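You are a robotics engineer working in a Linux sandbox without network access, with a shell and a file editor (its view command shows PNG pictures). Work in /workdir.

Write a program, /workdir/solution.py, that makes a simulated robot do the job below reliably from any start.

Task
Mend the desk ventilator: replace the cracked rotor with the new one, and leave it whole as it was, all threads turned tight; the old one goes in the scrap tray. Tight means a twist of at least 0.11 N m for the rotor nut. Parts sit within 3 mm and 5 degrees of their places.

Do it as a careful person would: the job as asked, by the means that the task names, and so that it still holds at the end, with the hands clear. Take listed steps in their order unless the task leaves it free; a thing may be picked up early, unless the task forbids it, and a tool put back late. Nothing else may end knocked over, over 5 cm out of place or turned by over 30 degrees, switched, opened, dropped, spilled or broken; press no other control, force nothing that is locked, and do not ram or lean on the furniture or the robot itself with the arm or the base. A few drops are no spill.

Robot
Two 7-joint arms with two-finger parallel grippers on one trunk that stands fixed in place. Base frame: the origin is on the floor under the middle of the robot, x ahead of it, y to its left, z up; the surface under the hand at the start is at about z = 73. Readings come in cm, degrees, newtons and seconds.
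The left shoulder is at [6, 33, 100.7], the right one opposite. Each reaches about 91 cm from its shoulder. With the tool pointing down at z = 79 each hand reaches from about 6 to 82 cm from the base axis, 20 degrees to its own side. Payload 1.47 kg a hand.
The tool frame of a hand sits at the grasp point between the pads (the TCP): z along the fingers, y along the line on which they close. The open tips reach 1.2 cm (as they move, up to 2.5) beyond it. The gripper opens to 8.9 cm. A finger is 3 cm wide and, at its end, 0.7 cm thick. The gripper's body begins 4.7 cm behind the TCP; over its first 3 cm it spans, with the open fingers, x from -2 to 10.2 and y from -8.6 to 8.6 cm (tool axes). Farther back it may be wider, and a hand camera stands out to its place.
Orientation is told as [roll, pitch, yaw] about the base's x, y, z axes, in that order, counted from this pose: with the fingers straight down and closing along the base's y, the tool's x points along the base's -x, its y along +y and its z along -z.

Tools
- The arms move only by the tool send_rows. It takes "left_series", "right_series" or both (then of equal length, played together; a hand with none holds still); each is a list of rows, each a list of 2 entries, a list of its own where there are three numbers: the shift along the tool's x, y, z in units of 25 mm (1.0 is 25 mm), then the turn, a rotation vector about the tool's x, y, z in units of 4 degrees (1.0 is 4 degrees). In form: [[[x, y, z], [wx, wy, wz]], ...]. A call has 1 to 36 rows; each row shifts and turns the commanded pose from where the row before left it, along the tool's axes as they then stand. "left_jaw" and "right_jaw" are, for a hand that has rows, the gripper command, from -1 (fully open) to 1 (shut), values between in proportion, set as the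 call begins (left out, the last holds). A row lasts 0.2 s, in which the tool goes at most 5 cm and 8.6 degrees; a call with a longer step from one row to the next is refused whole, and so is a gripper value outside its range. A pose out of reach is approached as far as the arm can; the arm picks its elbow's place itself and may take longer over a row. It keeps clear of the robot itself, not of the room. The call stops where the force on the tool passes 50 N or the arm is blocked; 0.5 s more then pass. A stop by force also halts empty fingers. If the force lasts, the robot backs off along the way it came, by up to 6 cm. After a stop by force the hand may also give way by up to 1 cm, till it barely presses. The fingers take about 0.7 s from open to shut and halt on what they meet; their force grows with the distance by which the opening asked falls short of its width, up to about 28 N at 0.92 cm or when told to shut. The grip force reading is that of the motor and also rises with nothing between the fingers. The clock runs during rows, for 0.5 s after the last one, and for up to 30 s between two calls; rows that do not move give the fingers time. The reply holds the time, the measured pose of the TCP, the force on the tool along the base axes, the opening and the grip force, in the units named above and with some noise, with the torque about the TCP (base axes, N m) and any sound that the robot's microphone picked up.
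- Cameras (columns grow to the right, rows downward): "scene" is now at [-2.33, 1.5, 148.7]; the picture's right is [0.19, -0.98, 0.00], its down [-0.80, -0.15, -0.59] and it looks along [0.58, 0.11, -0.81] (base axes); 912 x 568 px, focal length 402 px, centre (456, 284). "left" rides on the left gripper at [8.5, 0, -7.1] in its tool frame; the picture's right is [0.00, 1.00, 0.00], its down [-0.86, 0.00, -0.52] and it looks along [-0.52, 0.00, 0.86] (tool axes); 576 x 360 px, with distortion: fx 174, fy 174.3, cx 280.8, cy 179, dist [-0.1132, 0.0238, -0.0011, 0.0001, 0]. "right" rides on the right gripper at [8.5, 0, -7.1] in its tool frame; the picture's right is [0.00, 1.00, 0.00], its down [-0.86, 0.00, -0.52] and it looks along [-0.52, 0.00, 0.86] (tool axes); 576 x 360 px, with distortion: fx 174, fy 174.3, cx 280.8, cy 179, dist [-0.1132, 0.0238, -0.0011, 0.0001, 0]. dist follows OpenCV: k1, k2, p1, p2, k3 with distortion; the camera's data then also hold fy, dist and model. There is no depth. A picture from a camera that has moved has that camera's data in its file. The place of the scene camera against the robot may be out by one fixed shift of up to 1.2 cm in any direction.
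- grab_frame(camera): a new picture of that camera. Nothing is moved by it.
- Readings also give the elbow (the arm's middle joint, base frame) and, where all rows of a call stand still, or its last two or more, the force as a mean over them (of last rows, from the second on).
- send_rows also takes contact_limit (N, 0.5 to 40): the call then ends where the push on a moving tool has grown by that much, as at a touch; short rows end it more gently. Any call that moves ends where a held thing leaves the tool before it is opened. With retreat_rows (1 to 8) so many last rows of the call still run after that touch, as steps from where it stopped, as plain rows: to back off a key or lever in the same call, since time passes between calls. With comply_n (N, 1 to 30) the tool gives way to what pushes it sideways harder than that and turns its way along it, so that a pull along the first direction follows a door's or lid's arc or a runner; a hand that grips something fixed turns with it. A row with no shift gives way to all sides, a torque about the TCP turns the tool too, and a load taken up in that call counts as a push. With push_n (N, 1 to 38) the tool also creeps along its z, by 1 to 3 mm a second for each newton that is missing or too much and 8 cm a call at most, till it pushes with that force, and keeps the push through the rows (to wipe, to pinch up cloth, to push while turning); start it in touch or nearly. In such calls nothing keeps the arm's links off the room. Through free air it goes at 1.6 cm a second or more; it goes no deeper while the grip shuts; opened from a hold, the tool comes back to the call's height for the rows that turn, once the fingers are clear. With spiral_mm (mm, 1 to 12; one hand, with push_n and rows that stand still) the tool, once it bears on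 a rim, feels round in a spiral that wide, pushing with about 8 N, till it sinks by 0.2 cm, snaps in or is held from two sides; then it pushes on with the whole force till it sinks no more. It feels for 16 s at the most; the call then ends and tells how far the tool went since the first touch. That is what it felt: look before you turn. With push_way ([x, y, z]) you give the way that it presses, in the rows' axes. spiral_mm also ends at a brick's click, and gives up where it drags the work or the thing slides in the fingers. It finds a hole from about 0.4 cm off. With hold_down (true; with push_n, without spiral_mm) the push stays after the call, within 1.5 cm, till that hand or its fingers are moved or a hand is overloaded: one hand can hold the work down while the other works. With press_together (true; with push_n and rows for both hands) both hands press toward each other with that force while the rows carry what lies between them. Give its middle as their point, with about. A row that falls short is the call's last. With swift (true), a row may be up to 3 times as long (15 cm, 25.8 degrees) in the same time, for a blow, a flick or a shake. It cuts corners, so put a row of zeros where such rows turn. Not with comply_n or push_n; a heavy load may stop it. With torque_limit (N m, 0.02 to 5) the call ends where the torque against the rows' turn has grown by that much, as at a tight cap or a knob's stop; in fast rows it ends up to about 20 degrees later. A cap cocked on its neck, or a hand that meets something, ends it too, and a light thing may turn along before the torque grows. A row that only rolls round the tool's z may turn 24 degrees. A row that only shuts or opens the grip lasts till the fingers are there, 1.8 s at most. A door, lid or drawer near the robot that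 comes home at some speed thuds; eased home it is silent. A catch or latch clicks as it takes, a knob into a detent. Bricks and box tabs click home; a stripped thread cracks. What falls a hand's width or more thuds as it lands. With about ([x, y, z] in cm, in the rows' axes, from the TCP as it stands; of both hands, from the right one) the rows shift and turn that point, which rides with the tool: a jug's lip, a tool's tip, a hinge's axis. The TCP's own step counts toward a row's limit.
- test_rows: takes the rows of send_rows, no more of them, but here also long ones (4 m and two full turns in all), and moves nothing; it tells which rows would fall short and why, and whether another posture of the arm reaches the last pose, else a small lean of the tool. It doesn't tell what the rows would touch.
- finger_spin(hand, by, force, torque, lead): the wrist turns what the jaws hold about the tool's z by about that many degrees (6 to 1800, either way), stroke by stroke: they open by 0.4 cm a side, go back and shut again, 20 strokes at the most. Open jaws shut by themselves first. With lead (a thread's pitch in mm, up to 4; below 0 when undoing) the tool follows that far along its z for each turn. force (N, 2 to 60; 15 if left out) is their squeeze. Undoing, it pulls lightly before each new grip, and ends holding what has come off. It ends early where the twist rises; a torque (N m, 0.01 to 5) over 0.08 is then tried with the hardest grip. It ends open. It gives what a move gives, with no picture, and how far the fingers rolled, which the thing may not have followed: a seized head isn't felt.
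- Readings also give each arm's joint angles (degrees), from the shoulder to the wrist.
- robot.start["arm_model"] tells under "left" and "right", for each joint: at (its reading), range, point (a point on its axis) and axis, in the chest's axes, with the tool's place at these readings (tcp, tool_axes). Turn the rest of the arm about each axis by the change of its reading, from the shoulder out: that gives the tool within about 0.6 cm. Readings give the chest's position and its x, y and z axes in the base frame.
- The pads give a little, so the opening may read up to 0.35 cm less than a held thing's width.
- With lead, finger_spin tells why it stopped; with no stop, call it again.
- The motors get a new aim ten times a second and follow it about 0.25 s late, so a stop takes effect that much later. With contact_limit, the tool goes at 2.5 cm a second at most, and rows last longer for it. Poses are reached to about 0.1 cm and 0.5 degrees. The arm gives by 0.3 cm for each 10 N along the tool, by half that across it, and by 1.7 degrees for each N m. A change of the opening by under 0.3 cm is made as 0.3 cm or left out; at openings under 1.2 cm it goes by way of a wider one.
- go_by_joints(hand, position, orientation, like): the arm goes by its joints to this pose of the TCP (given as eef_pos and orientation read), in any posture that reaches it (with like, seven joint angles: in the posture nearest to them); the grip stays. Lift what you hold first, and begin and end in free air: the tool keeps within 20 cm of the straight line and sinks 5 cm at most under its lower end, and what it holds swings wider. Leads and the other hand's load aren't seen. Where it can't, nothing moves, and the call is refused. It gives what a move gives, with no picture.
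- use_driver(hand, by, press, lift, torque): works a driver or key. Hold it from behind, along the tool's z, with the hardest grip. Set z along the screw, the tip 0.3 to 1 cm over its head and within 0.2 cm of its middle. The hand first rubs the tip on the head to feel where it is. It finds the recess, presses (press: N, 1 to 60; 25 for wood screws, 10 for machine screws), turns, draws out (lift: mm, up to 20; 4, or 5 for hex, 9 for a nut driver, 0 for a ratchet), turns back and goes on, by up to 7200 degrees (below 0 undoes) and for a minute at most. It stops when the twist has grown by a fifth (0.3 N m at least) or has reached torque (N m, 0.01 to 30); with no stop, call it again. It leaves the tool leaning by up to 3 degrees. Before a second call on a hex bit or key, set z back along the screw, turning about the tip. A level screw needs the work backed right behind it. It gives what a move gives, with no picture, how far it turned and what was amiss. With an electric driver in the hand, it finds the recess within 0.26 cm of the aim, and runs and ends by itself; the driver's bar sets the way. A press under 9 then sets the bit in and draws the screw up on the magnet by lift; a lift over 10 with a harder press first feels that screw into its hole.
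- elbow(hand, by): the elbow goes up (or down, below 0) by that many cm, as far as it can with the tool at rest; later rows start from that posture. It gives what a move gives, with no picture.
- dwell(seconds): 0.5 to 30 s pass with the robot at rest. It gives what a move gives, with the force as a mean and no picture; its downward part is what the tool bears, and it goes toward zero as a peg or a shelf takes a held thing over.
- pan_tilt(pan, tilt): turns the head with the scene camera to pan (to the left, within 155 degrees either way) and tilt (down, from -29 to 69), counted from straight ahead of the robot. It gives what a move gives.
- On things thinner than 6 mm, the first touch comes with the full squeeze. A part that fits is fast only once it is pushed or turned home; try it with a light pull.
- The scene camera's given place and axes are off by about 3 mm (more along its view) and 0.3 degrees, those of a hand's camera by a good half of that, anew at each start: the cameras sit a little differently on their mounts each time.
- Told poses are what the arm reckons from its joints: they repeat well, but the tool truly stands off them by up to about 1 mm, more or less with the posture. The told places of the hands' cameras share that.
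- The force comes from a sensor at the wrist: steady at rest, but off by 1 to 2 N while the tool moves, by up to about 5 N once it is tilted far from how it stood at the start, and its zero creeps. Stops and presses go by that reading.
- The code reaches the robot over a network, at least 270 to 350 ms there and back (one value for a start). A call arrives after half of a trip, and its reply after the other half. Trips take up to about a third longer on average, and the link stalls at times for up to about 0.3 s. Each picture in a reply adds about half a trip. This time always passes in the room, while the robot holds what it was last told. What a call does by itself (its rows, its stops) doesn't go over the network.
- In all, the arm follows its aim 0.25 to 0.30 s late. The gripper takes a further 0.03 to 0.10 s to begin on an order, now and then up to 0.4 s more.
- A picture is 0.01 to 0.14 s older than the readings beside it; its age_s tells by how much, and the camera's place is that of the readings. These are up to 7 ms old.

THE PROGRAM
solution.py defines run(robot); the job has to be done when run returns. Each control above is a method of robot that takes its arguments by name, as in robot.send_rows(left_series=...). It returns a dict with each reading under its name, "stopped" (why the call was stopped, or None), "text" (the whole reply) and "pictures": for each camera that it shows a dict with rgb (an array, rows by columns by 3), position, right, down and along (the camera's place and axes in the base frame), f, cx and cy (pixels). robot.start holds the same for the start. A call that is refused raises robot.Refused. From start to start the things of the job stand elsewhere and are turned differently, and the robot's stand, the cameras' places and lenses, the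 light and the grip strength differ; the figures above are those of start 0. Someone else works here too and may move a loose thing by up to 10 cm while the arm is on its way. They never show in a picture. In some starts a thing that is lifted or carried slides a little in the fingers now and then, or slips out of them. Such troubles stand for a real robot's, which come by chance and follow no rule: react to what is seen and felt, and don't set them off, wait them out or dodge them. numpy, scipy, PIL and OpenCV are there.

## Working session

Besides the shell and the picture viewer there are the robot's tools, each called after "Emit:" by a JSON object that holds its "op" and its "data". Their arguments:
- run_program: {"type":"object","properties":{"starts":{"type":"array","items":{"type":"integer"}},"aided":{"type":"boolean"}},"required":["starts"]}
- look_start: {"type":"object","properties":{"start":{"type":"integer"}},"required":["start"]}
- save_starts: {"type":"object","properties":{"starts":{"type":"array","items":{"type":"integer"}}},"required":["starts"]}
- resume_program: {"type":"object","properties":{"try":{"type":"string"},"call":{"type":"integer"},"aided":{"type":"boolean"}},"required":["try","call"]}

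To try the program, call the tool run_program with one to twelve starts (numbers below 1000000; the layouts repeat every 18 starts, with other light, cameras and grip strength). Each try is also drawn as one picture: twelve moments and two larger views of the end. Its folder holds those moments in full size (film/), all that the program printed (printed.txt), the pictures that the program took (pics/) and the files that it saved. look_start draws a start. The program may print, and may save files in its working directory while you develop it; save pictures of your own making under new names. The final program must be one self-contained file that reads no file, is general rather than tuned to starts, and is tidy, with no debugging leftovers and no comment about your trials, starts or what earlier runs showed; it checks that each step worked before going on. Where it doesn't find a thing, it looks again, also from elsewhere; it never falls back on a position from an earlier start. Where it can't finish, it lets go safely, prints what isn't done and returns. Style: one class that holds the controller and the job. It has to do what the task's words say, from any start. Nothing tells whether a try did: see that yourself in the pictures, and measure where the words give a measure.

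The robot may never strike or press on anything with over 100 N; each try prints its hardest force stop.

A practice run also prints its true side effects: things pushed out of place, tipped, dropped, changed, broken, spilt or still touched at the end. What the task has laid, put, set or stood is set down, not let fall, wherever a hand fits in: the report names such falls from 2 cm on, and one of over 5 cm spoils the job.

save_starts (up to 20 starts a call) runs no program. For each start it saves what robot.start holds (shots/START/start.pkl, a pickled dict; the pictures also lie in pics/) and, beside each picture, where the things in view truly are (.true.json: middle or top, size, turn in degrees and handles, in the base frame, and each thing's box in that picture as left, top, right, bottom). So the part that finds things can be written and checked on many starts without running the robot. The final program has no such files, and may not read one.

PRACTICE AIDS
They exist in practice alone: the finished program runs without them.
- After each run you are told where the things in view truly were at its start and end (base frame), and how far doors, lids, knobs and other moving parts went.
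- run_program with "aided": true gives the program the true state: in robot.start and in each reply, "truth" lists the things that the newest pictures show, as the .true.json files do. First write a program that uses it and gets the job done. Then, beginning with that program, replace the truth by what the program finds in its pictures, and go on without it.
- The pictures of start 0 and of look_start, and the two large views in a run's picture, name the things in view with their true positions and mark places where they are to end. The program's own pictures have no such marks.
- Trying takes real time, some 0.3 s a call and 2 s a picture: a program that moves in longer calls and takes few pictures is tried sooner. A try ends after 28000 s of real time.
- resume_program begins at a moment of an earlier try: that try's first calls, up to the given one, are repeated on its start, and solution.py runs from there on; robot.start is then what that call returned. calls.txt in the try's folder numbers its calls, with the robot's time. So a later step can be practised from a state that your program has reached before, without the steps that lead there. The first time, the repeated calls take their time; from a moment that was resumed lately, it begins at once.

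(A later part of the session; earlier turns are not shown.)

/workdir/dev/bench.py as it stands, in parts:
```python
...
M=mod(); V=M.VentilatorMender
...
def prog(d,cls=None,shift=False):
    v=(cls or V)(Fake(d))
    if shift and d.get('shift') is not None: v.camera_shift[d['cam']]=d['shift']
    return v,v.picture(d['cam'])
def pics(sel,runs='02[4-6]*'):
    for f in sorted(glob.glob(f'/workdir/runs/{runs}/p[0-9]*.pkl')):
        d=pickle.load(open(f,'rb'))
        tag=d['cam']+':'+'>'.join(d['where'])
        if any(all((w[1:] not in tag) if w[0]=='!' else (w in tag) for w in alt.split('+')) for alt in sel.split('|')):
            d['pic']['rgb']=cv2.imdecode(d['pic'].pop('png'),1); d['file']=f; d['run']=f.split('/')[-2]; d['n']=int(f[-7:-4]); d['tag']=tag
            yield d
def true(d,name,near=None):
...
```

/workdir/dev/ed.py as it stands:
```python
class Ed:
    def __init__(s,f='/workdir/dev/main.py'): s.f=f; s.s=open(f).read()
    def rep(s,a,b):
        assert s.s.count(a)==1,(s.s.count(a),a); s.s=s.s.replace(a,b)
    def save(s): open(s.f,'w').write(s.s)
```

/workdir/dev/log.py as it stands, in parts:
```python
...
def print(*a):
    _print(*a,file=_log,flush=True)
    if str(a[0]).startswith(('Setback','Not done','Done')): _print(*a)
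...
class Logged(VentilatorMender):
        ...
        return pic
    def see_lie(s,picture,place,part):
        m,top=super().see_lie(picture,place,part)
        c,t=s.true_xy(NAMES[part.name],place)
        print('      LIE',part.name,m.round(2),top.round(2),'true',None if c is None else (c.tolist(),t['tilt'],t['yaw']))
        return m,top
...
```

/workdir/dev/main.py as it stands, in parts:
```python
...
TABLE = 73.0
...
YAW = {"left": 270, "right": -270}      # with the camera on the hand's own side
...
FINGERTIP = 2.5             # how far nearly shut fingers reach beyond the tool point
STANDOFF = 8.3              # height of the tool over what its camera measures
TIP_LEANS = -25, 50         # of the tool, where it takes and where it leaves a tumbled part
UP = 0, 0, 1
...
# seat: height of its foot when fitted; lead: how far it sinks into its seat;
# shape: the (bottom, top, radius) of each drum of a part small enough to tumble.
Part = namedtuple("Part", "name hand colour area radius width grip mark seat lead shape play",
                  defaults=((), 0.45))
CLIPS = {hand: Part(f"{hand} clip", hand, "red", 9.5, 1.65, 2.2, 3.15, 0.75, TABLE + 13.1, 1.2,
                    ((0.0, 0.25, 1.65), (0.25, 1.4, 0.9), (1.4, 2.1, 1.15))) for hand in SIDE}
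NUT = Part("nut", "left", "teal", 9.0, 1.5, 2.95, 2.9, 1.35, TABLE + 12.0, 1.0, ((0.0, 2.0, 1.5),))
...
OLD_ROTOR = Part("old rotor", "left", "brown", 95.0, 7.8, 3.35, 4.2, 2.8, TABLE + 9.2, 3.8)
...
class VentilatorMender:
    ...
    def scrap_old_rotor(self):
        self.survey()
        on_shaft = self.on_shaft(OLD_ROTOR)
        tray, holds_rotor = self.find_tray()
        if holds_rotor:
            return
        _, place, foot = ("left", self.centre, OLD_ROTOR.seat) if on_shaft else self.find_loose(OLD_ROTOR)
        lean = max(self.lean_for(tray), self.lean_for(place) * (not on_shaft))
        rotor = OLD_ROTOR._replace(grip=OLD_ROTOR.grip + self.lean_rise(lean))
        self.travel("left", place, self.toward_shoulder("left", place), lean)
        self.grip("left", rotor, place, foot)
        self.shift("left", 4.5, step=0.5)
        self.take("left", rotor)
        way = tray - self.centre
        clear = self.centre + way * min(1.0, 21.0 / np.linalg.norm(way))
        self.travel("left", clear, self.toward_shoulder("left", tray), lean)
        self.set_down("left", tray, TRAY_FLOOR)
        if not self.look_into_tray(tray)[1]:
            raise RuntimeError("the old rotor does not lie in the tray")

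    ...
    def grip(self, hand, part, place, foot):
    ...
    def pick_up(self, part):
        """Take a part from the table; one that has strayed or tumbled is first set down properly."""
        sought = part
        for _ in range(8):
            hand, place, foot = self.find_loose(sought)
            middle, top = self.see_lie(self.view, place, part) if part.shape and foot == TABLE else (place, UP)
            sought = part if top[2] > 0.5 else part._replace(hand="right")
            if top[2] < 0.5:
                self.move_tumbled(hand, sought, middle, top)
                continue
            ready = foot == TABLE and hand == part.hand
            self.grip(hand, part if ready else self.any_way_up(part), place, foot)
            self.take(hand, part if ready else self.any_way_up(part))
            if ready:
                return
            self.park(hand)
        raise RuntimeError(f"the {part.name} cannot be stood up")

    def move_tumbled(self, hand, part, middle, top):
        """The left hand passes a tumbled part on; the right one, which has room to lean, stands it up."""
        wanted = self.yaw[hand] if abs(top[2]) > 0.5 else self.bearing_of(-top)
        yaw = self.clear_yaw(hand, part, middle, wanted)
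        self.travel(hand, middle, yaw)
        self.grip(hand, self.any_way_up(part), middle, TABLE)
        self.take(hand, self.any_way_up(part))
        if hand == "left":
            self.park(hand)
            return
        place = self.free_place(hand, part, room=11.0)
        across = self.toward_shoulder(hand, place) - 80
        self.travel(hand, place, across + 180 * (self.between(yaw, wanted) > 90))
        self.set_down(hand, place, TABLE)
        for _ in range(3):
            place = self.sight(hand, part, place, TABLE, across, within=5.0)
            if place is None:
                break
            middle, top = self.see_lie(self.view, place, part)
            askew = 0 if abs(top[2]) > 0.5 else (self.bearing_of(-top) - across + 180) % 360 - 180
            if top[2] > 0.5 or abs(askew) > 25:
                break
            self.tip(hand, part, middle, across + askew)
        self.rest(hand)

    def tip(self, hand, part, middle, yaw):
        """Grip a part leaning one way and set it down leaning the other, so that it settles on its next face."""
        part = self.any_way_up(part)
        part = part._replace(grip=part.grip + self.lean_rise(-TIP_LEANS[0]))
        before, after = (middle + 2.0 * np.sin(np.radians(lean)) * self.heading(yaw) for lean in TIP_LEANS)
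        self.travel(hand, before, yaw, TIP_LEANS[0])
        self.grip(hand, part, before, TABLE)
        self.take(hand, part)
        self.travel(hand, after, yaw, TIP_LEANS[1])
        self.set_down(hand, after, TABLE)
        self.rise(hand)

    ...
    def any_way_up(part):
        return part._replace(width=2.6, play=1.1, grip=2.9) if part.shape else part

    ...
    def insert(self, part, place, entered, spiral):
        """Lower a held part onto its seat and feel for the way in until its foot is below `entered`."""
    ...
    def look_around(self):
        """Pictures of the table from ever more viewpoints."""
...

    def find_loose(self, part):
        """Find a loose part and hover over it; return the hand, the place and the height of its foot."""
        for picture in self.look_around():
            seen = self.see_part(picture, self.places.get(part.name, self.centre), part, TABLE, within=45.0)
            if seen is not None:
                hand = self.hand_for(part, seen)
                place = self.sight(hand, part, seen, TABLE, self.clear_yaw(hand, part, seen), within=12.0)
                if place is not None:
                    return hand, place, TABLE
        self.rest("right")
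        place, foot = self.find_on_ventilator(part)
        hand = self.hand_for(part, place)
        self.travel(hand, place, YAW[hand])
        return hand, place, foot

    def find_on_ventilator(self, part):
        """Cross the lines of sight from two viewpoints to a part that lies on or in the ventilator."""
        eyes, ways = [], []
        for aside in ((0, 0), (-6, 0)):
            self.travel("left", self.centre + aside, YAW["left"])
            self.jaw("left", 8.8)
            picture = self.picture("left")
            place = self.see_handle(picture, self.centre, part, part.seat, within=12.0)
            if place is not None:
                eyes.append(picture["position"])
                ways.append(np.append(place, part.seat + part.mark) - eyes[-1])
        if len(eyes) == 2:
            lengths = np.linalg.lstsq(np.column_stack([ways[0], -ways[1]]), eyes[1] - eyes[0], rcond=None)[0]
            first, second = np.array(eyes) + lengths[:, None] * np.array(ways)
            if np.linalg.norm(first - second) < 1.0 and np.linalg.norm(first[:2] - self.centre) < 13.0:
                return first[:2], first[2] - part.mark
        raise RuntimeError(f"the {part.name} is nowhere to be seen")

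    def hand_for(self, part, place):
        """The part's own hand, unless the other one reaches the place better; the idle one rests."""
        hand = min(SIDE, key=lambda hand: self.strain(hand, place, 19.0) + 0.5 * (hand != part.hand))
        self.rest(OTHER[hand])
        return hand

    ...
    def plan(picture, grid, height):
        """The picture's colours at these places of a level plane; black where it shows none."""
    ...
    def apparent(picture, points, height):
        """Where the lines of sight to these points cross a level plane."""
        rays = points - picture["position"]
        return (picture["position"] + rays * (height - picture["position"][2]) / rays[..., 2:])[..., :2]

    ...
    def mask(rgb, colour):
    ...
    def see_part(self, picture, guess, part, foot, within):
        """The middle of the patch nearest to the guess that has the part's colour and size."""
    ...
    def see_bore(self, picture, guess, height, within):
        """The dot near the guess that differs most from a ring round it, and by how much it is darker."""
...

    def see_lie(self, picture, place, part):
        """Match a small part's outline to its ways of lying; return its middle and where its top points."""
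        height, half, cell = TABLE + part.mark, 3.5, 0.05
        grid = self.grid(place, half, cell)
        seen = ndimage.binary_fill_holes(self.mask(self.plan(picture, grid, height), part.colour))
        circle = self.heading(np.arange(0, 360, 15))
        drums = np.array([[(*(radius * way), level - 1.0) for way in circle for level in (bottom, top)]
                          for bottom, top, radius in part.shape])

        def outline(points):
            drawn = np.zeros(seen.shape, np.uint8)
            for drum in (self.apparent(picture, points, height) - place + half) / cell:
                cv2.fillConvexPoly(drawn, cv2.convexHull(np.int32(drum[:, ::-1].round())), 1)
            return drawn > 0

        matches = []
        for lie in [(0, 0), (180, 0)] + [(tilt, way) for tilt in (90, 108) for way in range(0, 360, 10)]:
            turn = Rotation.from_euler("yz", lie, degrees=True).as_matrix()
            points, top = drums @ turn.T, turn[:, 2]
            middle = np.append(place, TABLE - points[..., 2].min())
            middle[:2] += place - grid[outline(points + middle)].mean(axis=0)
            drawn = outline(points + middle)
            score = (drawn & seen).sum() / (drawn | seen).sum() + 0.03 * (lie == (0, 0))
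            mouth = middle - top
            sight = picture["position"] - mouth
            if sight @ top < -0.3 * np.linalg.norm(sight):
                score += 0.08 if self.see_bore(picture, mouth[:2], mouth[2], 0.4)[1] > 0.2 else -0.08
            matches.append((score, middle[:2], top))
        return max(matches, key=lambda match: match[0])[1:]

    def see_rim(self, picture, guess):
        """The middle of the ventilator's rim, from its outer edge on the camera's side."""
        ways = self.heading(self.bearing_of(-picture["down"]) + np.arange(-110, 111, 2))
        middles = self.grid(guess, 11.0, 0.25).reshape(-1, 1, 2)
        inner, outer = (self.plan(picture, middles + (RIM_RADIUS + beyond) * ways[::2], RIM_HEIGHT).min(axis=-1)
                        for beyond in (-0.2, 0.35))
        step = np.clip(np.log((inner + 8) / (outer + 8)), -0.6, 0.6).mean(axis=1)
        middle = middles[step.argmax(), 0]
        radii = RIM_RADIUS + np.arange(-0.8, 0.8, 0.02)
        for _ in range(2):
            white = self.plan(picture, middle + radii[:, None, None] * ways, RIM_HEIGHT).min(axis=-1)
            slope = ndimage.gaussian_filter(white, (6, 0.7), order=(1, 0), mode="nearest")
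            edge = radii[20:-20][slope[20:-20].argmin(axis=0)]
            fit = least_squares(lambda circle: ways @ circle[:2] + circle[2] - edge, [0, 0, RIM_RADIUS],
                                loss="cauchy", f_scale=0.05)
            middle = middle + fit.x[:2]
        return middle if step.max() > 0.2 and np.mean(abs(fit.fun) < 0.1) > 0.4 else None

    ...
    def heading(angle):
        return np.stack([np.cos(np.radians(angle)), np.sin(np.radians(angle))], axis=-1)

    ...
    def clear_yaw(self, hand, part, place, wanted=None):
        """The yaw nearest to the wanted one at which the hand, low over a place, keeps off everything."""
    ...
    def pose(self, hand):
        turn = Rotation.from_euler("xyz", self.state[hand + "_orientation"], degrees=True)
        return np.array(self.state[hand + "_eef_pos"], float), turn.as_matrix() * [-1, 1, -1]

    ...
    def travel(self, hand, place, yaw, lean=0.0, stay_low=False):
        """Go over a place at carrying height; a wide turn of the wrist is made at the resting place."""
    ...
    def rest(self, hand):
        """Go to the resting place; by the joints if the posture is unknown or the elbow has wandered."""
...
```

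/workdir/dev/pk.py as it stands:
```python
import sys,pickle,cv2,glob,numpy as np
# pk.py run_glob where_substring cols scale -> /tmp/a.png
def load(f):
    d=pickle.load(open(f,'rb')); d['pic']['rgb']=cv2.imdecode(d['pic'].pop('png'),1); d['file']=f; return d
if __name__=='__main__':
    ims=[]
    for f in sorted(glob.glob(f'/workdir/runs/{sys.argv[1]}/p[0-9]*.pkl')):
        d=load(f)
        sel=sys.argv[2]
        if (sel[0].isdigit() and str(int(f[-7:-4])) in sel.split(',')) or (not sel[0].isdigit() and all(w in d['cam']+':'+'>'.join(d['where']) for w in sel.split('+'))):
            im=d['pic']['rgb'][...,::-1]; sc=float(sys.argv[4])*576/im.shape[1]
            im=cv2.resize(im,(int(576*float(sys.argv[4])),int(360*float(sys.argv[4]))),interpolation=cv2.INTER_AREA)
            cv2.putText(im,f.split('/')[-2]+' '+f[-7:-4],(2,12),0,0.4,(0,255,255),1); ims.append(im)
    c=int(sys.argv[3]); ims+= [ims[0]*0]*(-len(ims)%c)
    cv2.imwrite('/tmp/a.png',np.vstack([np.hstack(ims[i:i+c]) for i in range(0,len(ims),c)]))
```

View /tmp/a.png

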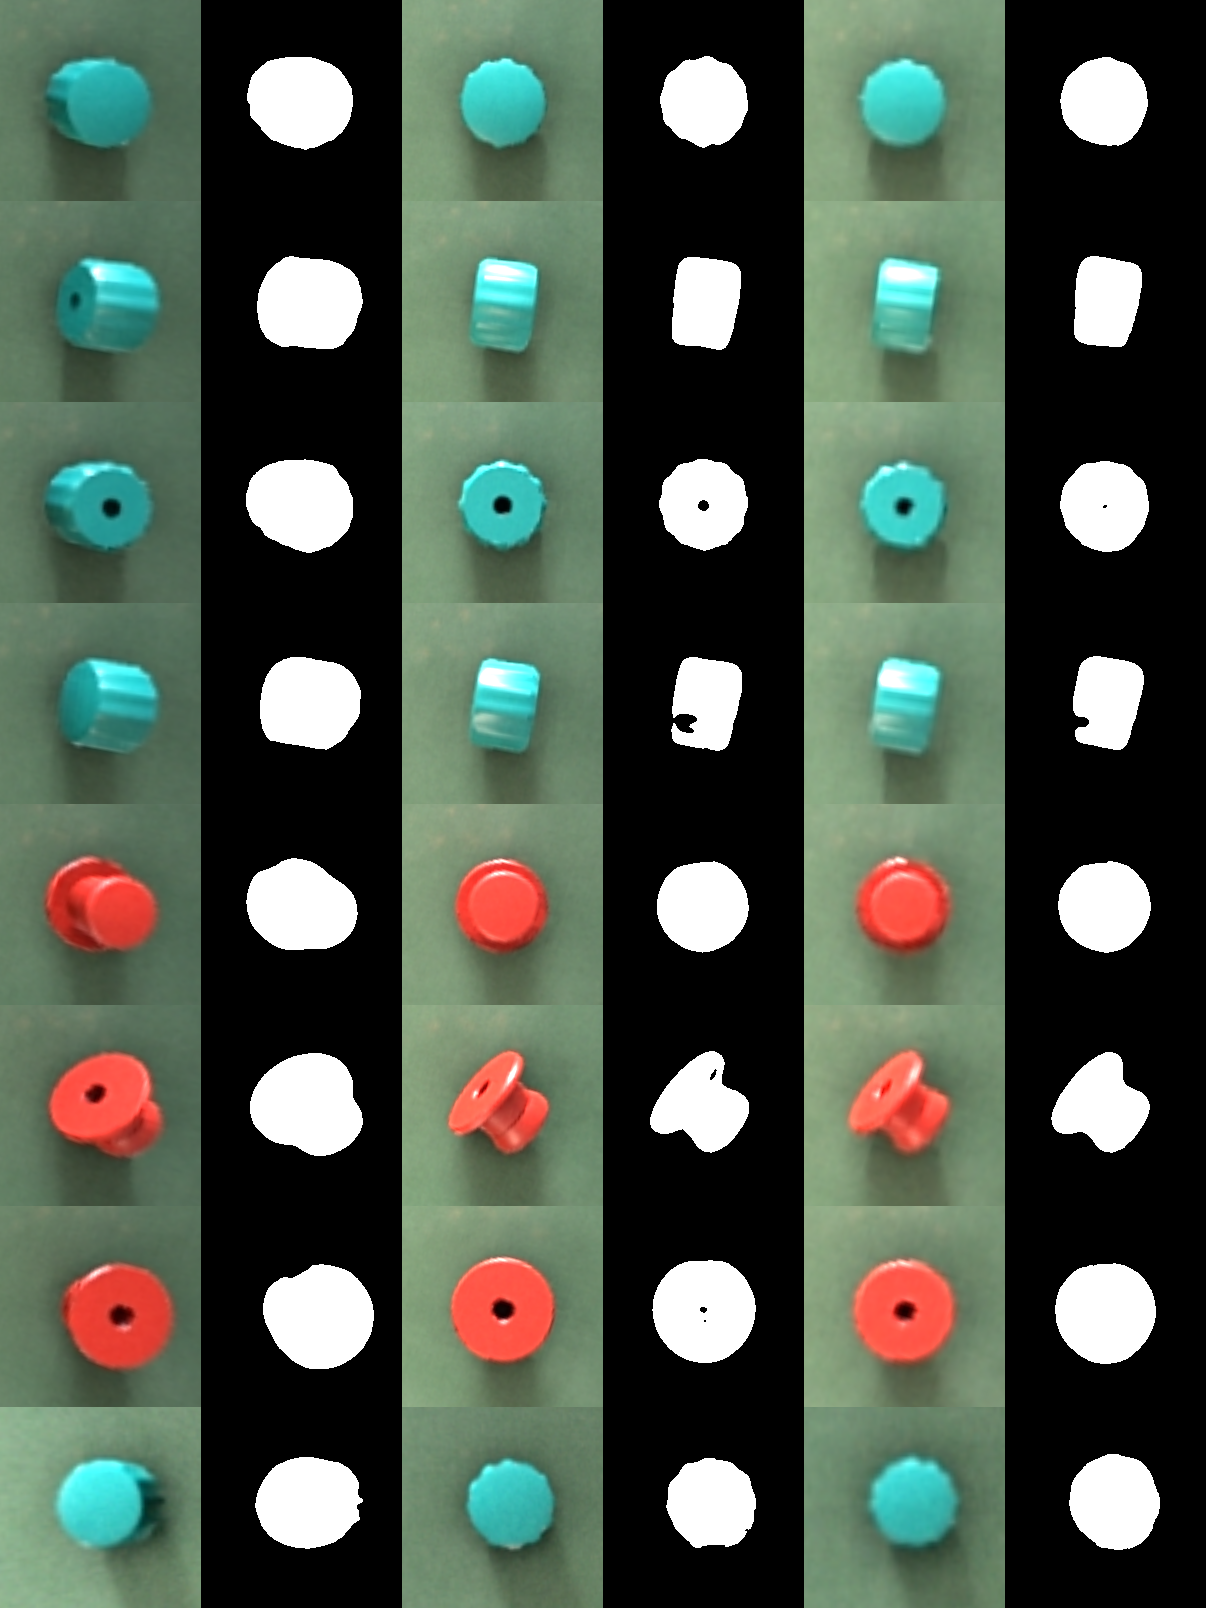

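```bash
cd /workdir; cat > dev/e23.py <<'EOF'
import sys; sys.path.insert(0,'/workdir/dev')
from ed import Ed
e=Ed()
e.rep('''            hand, place, foot = self.find_loose(sought)
            middle, top = self.see_lie(self.view, place, part) if part.shape and foot == TABLE else (place, UP)
''','''            hand, place, foot, top = self.find_loose(sought)
''')
e.rep('self.move_tumbled(hand, sought, middle, top)','self.move_tumbled(hand, sought, place, top)')
e.rep('''    def move_tumbled(self, hand, part, middle, top):''','''    def move_tumbled(self, hand, part, place, top):''')
e.rep('''        yaw = self.clear_yaw(hand, part, middle, wanted)
        self.travel(hand, middle, yaw)
        self.grip(hand, self.any_way_up(part), middle, TABLE)
''','''        yaw = self.clear_yaw(hand, part, place, wanted)
        self.travel(hand, place, yaw)
        self.grip(hand, self.any_way_up(part), place, TABLE)
''')
e.rep('''            place = self.sight(hand, part, place, TABLE, across, within=5.0)
            if place is None:
                break
            middle, top = self.see_lie(self.view, place, part)
''','''            place, top = self.examine(hand, part, place, across)
''')
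e.rep('self.tip(hand, part, middle, across + askew)','self.tip(hand, part, place, across + askew)')
e.rep('def tip(self, hand, part, middle, yaw):','def tip(self, hand, part, place, yaw):')
e.rep('before, after = (middle + 2.0','before, after = (place + 2.0')
e.rep('''        _, place, foot = ("left", self.centre, OLD_ROTOR.seat) if on_shaft else self.find_loose(OLD_ROTOR)
''','''        place, foot = (self.centre, OLD_ROTOR.seat) if on_shaft else self.find_loose(OLD_ROTOR)[1:3]
''')
a=e.s.index('    def find_loose(self, part):'); b=e.s.index('    def find_on_ventilator')
e.s=e.s[:a]+'''    def examine(self, hand, part, guess, yaw):
        """Hover over a part on the table; return its place (None if it is gone) and where its top points."""
        if not part.shape:
            return self.sight(hand, part, guess, TABLE, yaw, within=12.0), UP
        self.travel(hand, guess + CAMERA_ASIDE * self.heading(yaw), yaw)
        overhead = self.picture(hand)
        place = self.sight(hand, part, guess, TABLE, yaw, within=12.0)
        return (None, UP) if place is None else self.see_lie((overhead, self.view), place, part)

    def find_loose(self, part):
        """Hover over a loose part; return the hand, its place, its foot's height and where its top points."""
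        for picture in self.look_around():
            seen = self.see_part(picture, self.places.get(part.name, self.centre), part, TABLE, within=45.0)
            if seen is not None:
                hand = self.hand_for(part, seen)
                place, top = self.examine(hand, part, seen, self.clear_yaw(hand, part, seen))
                if place is not None:
                    return hand, place, TABLE, top
        self.rest("right")
        place, foot = self.find_on_ventilator(part)
        hand = self.hand_for(part, place)
        self.travel(hand, place, YAW[hand])
        return hand, place, foot, UP

'''+e.s[b:]
a=e.s.index('    def see_lie(self'); b=e.s.index('    def see_rim')
e.s=e.s[:a]+'''    def see_lie(self, pictures, place, part):
        """A small part's middle and where its top points: the way of lying that suits all pictures best."""
        lies = [(0, 0), (180, 0)] + [(tilt, way) for tilt in part.tilts for way in range(0, 360, 10)]
        turns = Rotation.from_euler("yz", lies, degrees=True).as_matrix()
        scores = np.zeros(len(lies))
        for picture in pictures:
            patch = self.see_part(picture, place, part, TABLE, within=1.5)
            if patch is not None:
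                fits, middles = zip(*self.match_outlines(picture, patch, part, turns))
                scores += fits
        best = scores.argmax()
        return middles[best] if best else place, turns[best][:, 2]

    def match_outlines(self, picture, patch, part, turns):
        """For each turn of a part, how well its outline and its bore suit the patch, and where it then lies."""
        height, half, cell = TABLE + part.mark, 3.0, 0.05
        grid = self.grid(patch, half, cell)
        seen = ndimage.binary_fill_holes(self.mask(self.plan(picture, grid, height), part.colour))
        circle = self.heading(np.arange(0, 360, 15))
        drums = np.array([[(*(radius * way), level - 1.0) for way in circle for level in (bottom, top)]
                          for bottom, top, radius in part.shape])

        def outline(points):
            drawn = np.zeros(seen.shape, np.uint8)
            for drum in (self.apparent(picture, points, height) - patch + half) / cell:
                cv2.fillConvexPoly(drawn, cv2.convexHull(np.int32(drum[:, ::-1].round())), 1)
            return drawn > 0

        for turn in turns:
            points, top = drums @ turn.T, turn[:, 2]
            middle = np.append(patch, TABLE - points[..., 2].min())
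            middle[:2] += patch - grid[outline(points + middle)].mean(axis=0)
            drawn = outline(points + middle)
            fit = (drawn & seen).sum() / (drawn | seen).sum()
            mouth = middle - top
            sight = picture["position"] - mouth
            if sight @ top < -0.3 * np.linalg.norm(sight):
                fit += 0.06 if self.see_bore(picture, mouth[:2], mouth[2], 0.4)[1] > 0.2 else -0.06
            yield fit, middle[:2]

'''+e.s[b:]
e.rep('''STANDOFF = 8.3 ''','''CAMERA_ASIDE = 8.5          # of a hand's camera from the tool's axis
STANDOFF = 8.3 ''')
e.rep('''# shape: the (bottom, top, radius) of each drum of a part small enough to tumble.
Part = namedtuple("Part", "name hand colour area radius width grip mark seat lead shape play",
                  defaults=((), 0.45))''','''# shape: the (bottom, top, radius) of each drum of a part small enough to tumble;
# tilt: the angle from upright at which it then lies on its side.
Part = namedtuple("Part", "name hand colour area radius width grip mark seat lead shape tilt play",
                  defaults=((), 90, 0.45))''')
e.rep('(1.4, 2.1, 1.15))) for hand','(1.4, 2.1, 1.15)), 108) for hand')
e.rep('[(tilt, way) for tilt in part.tilts for way','[(part.tilt, way) for way')
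e.save()
e=Ed('/workdir/dev/log.py')
e.rep('def see_lie(s,picture,place,part):\n        m,top=super().see_lie(picture,place,part)','def see_lie(s,pictures,place,part):\n        m,top=super().see_lie(pictures,place,part)')
e.save()
EOF
python3 dev/e23.py; cat > dev/t6.py <<'EOF'
import sys; sys.path.insert(0,'/workdir/dev')
from bench import *
import time
np.set_printoptions(precision=2,suppress=True,linewidth=200)
sets=[('031_start1',n,n+2) for n in(4,7,10,14)]+[('029_start1',n-1,n+1) for n in(5,9,13,32)]+[('027_start1',n,n+1) for n in(7,10,19,22)]+[('030_start1',4,6)]
ds={(d['run'],d['n']):d for d in pics(':','0[23][7901]*')}
for run,a,b in sets:
    (v,p),(v2,p2)=prog(ds[run,a],None,True),prog(ds[run,b],None,True); d=ds[run,a]
    part=M.CLIPS['right'] if run[:3]=='029' and a<20 else M.NUT
    c,t=true(d,'rotor nut' if part is M.NUT else 'guard clip',v.pose(d['cam'])[0]); v.centre=np.array([59,-2.])
    place=v.see_part(p,c[:2],part,73.,3)
    lies=[(0,0),(180,0)]+[(part.tilt,w) for w in range(0,360,10)]
    turns=M.Rotation.from_euler('yz',lies,degrees=True).as_matrix()
    out=[]
    for q in(p2,p):
        f=np.array([x[0] for x in v.match_outlines(q,v.see_part(q,place,part,73.,1.5),part,turns)]); out.append(np.array([f[0],f[1],f[2:].max()]))
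    t0=time.time(); m,top=v.see_lie((p2,p),place,part)
    print(run,a,part.name,t['tilt'],t['yaw'],*out,'->',top,m-c[:2],round(time.time()-t0,2))
EOF
python3 dev/t6.py
```

```text
031_start1 4 nut 0 160.0 [0.96 0.9  0.77] [0.91 0.85 0.9 ] -> [0. 0. 1.] [ 0.03 -0.04] 0.04
031_start1 7 nut 90 172.0 [0.78 0.72 0.92] [0.89 0.83 0.92] -> [-0.17 -0.98  0.  ] [0.03 0.02] 0.04
031_start1 10 nut 180 166.0 [0.96 1.02 0.77] [0.91 0.97 0.89] -> [ 0.  0. -1.] [0.07 0.  ] 0.04
031_start1 14 nut 90 171.0 [0.76 0.7  0.88] [0.87 0.81 0.9 ] -> [-0.17 -0.98  0.  ] [-0.07  0.03] 0.04
029_start1 4 right clip 0 -106.0 [0.97 0.78 0.77] [0.93 0.78 0.8 ] -> [0. 0. 1.] [ 0.08 -0.03] 0.05
029_start1 8 right clip 110 59.0 [0.81 0.71 0.93] [0.86 0.95 0.99] -> [ 0.61  0.73 -0.31] [ 0.01 -0.07] 0.04
029_start1 12 right clip 180 60.0 [0.85 1.03 0.73] [0.84 1.01 0.93] -> [ 0.  0. -1.] [0.16 0.  ] 0.05
029_start1 31 nut 0 -100.0 [0.92 0.86 0.76] [0.9  0.84 0.96] -> [0. 0. 1.] [-0.02 -0.09] 0.04
027_start1 7 nut 0 -132.0 [0.96 0.9  0.79] [0.9  0.84 0.9 ] -> [0. 0. 1.] [ 0.   -0.07] 0.04
027_start1 10 nut 0 -114.0 [0.96 0.9  0.78] [0.9  0.84 0.88] -> [0. 0. 1.] [ 0.03 -0.13] 0.04
027_start1 19 nut 0 -54.0 [0.96 0.9  0.79] [0.87 0.81 0.88] -> [0. 0. 1.] [ 0.07 -0.01] 0.04
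027_start1 22 nut 0 -38.0 [0.96 0.9  0.79] [0.92 0.86 0.9 ] -> [0. 0. 1.] [-0.15 -0.03] 0.04
030_start1 4 nut 0 -114.0 [0.95 0.89 0.77] [0.9  0.84 0.88] -> [0. 0. 1.] [-0.03  0.09] 0.05
```

```bash
cd /workdir; cat > dev/e24.py <<'EOF'
import sys; sys.path.insert(0,'/workdir/dev')
from ed import Ed
e=Ed()
e.rep('def see_bore(self, picture, guess, height, within):','def see_bore(self, picture, guess, height, within, ring):')
e.rep('[[[0, 0]], 0.8 * self.heading','[[[0, 0]], ring * self.heading')
e.rep('foot + part.mark, within=2.2)','foot + part.mark, within=2.2, ring=0.8)')
e.rep('''                fit += 0.06 if self.see_bore(picture, mouth[:2], mouth[2], 0.4)[1] > 0.2 else -0.06
''','''                contrast = self.see_bore(picture, mouth[:2], mouth[2], within=0.4, ring=0.5)[1]
                fit += 0.06 if contrast > 0.15 else -0.06
''')
e.save()
EOF
python3 dev/e24.py; sed 's/^                fit += 0.06 if contrast/                self.cs=getattr(self,"cs",[])+[round(float(contrast),2)]\n&/' dev/main.py > /tmp/m.py; sed 's/^from bench import \*/import bench; bench.M=bench.mod("\/tmp\/m.py"); bench.V=bench.M.VentilatorMender\nfrom bench import */; s/round(time.time()-t0,2))/max(v.cs))/' dev/t6.py > /tmp/t6.py; python3 /tmp/t6.py
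```

```text
031_start1 4 nut 0 160.0 [0.96 0.9  0.77] [0.91 0.85 0.9 ] -> [0. 0. 1.] [ 0.03 -0.04] 0.03
031_start1 7 nut 90 172.0 [0.78 0.72 0.92] [0.89 0.83 0.98] -> [0.17 0.98 0.  ] [0.03 0.02] 0.29
031_start1 10 nut 180 166.0 [0.96 1.02 0.77] [0.91 0.97 0.89] -> [ 0.  0. -1.] [0.07 0.  ] 1.17
031_start1 14 nut 90 171.0 [0.76 0.7  0.88] [0.87 0.81 0.9 ] -> [-0.17 -0.98  0.  ] [-0.07  0.03] -0.03
029_start1 4 right clip 0 -106.0 [0.97 0.78 0.77] [0.93 0.78 0.8 ] -> [0. 0. 1.] [ 0.08 -0.03] 0.12
029_start1 8 right clip 110 59.0 [0.81 0.71 0.93] [0.86 0.95 0.99] -> [ 0.61  0.73 -0.31] [ 0.01 -0.07] 1.17
029_start1 12 right clip 180 60.0 [0.85 1.03 0.73] [0.84 1.01 0.82] -> [ 0.  0. -1.] [0.16 0.  ] 1.16
029_start1 31 nut 0 -100.0 [0.92 0.86 0.76] [0.9  0.84 0.96] -> [0. 0. 1.] [-0.02 -0.09] 0.22
027_start1 7 nut 0 -132.0 [0.96 0.9  0.79] [0.9  0.84 0.9 ] -> [0. 0. 1.] [ 0.   -0.07] 0.04
027_start1 10 nut 0 -114.0 [0.96 0.9  0.78] [0.9  0.84 0.88] -> [0. 0. 1.] [ 0.03 -0.13] -0.04
027_start1 19 nut 0 -54.0 [0.96 0.9  0.79] [0.87 0.81 0.88] -> [0. 0. 1.] [ 0.07 -0.01] 0.12
027_start1 22 nut 0 -38.0 [0.96 0.9  0.79] [0.92 0.86 0.9 ] -> [0. 0. 1.] [-0.15 -0.03] -0.04
030_start1 4 nut 0 -114.0 [0.95 0.89 0.77] [0.9  0.84 0.88] -> [0. 0. 1.] [-0.03  0.09] -0.04
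```

```bash
cd /workdir; cat dev/main.py dev/log.py > solution.py; python3 -c "import solution"
```

```text
(no output)
```

Emit:
{"op": "run_program", "data": {"starts": [14,3,15], "aided": true}}

```text
start 14: the program ran to its end; ended at 1838 s after 667 calls; force stops 0; side effects: none; picture: runs/032_start14/film.png
truly, at the start (base frame, cm): new rotor middle [53.9, 22.8, 74.4], turned -104.0 degrees; front guard middle [64.0, -2.0, 87.9], turned -90.0 degrees; rotor nut middle [64.0, -2.0, 86.0], turned -90.0 degrees; guard clip middle [64.0, 8.8, 87.2], turned -90.0 degrees; guard clip middle [64.0, -12.8, 87.2], turned -90.0 degrees; cracked rotor middle [64.0, -2.6, 83.6], turned -90.0 degrees; scrap top [81.3, 22.7, 73.4], turned -84.0 degrees; herring can middle [58.7, -26.3, 77.8], turned -56.0 degrees; desk ventilator middle [64.0, -2.0, 80.1], turned -90.0 degrees; tomato paste can middle [58.7, -34.6, 77.8], turned -73.0 degrees
truly, at the end (base frame, cm): new rotor middle [63.8, -2.6, 83.6], turned -79.0 degrees; front guard middle [63.6, -1.9, 87.9], turned -92.0 degrees; rotor nut middle [63.7, -1.9, 86.0], turned -96.0 degrees; guard clip middle [64.8, 8.8, 87.2], turned 134.0 degrees; guard clip middle [62.5, -12.7, 87.2], turned -90.0 degrees; cracked rotor middle [81.5, 22.1, 74.8], turned -68.0 degrees; scrap top [81.3, 22.7, 73.4], turned -84.0 degrees; tomato paste can middle [58.7, -34.6, 77.8], turned -73.0 degrees; herring can middle [58.7, -26.3, 77.8], turned -56.0 degrees; tomato paste can middle [67.0, -34.6, 77.8], turned -88.0 degrees; divider middle [69.0, -42.7, 78.2], turned -90.0 degrees; divider middle [69.0, -45.5, 78.2], turned -90.0 degrees; divider middle [69.0, -48.3, 78.2], turned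 -90.0 degrees; tomato paste can middle [67.0, -26.3, 77.8], turned -100.0 degrees; divider block middle [69.0, -45.5, 74.2], turned 0.0 degrees; card tray middle [67.0, -30.5, 74.7], turned -90.0 degrees
Setback in 'take the left clip off': the left clip is not in the fingers
Setback in 'take the left clip off': the left clip is not in the fingers
Done.

start 3: the program ran to its end; ended at 1150 s after 357 calls; force stops 0; side effects: none; picture: runs/032_start3/film.png
truly, at the start (base frame, cm): new rotor middle [52.4, 27.3, 74.4], turned 64.0 degrees; front guard middle [59.0, -2.0, 87.9], turned -90.0 degrees; rotor nut middle [59.0, -2.0, 86.0], turned -90.0 degrees; guard clip middle [59.0, 8.8, 87.2], turned -90.0 degrees; guard clip middle [59.0, -12.8, 87.2], turned -90.0 degrees; cracked rotor middle [59.0, -2.6, 83.6], turned -90.0 degrees; scrap top [79.3, 20.8, 73.4], turned -90.0 degrees; herring can middle [53.7, -26.3, 77.8], turned -56.0 degrees; desk ventilator middle [59.0, -2.0, 80.1], turned -90.0 degrees; tomato paste can middle [62.0, -26.3, 77.8], turned -100.0 degrees; tomato paste can middle [53.7, -34.6, 77.8], turned -73.0 degrees; tomato paste can middle [62.0, -34.6, 77.8], turned -88.0 degrees; card tray middle [62.0, -30.5, 74.7], turned -90.0 degrees; herring can middle [70.3, -26.3, 77.8], turned -140.0 degrees; herring can middle [70.3, -34.6, 77.8], turned -139.0 degrees; divider middle [64.0, -42.7, 78.2], turned -90.0 degrees
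truly, at the end (base frame, cm): new rotor middle [58.7, -1.2, 83.6], turned 105.0 degrees; front guard middle [58.9, -1.8, 87.9], turned -98.0 degrees; rotor nut middle [58.9, -1.8, 86.1], turned -81.0 degrees; guard clip middle [59.0, 9.0, 87.2], turned -89.0 degrees; guard clip middle [58.8, -12.6, 87.2], turned -90.0 degrees; cracked rotor middle [79.6, 20.1, 74.8], turned -67.0 degrees; scrap top [79.3, 20.8, 73.4], turned -90.0 degrees; tomato paste can middle [53.7, -34.6, 77.8], turned -73.0 degrees; herring can middle [53.7, -26.3, 77.8], turned -56.0 degrees; tomato paste can middle [62.0, -34.6, 77.8], turned -88.0 degrees; divider middle [64.0, -42.7, 78.2], turned -90.0 degrees; divider middle [64.0, -45.5, 78.2], turned -90.0 degrees; divider middle [64.0, -48.3, 78.2], turned -90.0 degrees; tomato paste can middle [62.0, -26.3, 77.8], turned -100.0 degrees; divider block middle [64.0, -45.5, 74.2], turned 0.0 degrees; card tray middle [62.0, -30.5, 74.7], turned -90.0 degrees
Setback in 'fit the guard': the guard is not in the fingers
Done.

start 15: the program ran to its end; ended at 1207 s after 364 calls; force stops 0; side effects: none; picture: runs/032_start15/film.png
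truly, at the start (base frame, cm): new rotor middle [44.1, 31.6, 74.4], turned 14.0 degrees; front guard middle [64.0, 3.0, 87.9], turned -90.0 degrees; rotor nut middle [64.0, 3.0, 86.0], turned -90.0 degrees; guard clip middle [64.0, 13.8, 87.2], turned -90.0 degrees; guard clip middle [64.0, -7.8, 87.2], turned -90.0 degrees; cracked rotor middle [64.0, 2.4, 83.6], turned -90.0 degrees; scrap top [88.3, 20.9, 73.4], turned -106.0 degrees; herring can middle [58.7, -21.4, 77.8], turned -56.0 degrees; desk ventilator middle [64.0, 3.0, 80.1], turned -90.0 degrees; tomato paste can middle [58.7, -29.7, 77.8], turned -73.0 degrees; tomato paste can middle [67.0, -21.3, 77.8], turned -100.0 degrees
truly, at the end (base frame, cm): new rotor middle [64.0, 3.7, 83.6], turned 73.0 degrees; front guard middle [63.8, 3.1, 87.9], turned -84.0 degrees; rotor nut middle [63.9, 3.1, 86.1], turned -83.0 degrees; guard clip middle [63.7, 13.9, 87.2], turned -90.0 degrees; guard clip middle [64.0, -7.7, 87.2], turned -89.0 degrees; cracked rotor middle [88.7, 20.5, 74.8], turned -70.0 degrees; scrap top [88.3, 20.9, 73.4], turned -106.0 degrees; tomato paste can middle [58.7, -29.7, 77.8], turned -73.0 degrees; herring can middle [58.7, -21.4, 77.8], turned -56.0 degrees; divider middle [69.0, -43.3, 78.2], turned -90.0 degrees; divider middle [69.0, -40.5, 78.2], turned -90.0 degrees; tomato paste can middle [67.0, -29.7, 77.8], turned -88.0 degrees; divider middle [69.0, -37.7, 78.2], turned -90.0 degrees; desk ventilator middle [63.9, 3.1, 80.1], turned -89.0 degrees; divider block middle [69.0, -40.5, 74.2], turned 0.0 degrees; tomato paste can middle [67.0, -21.3, 77.8], turned -100.0 degrees
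Setback in 'fit the guard': the guard does not go onto its seat
Done.
```

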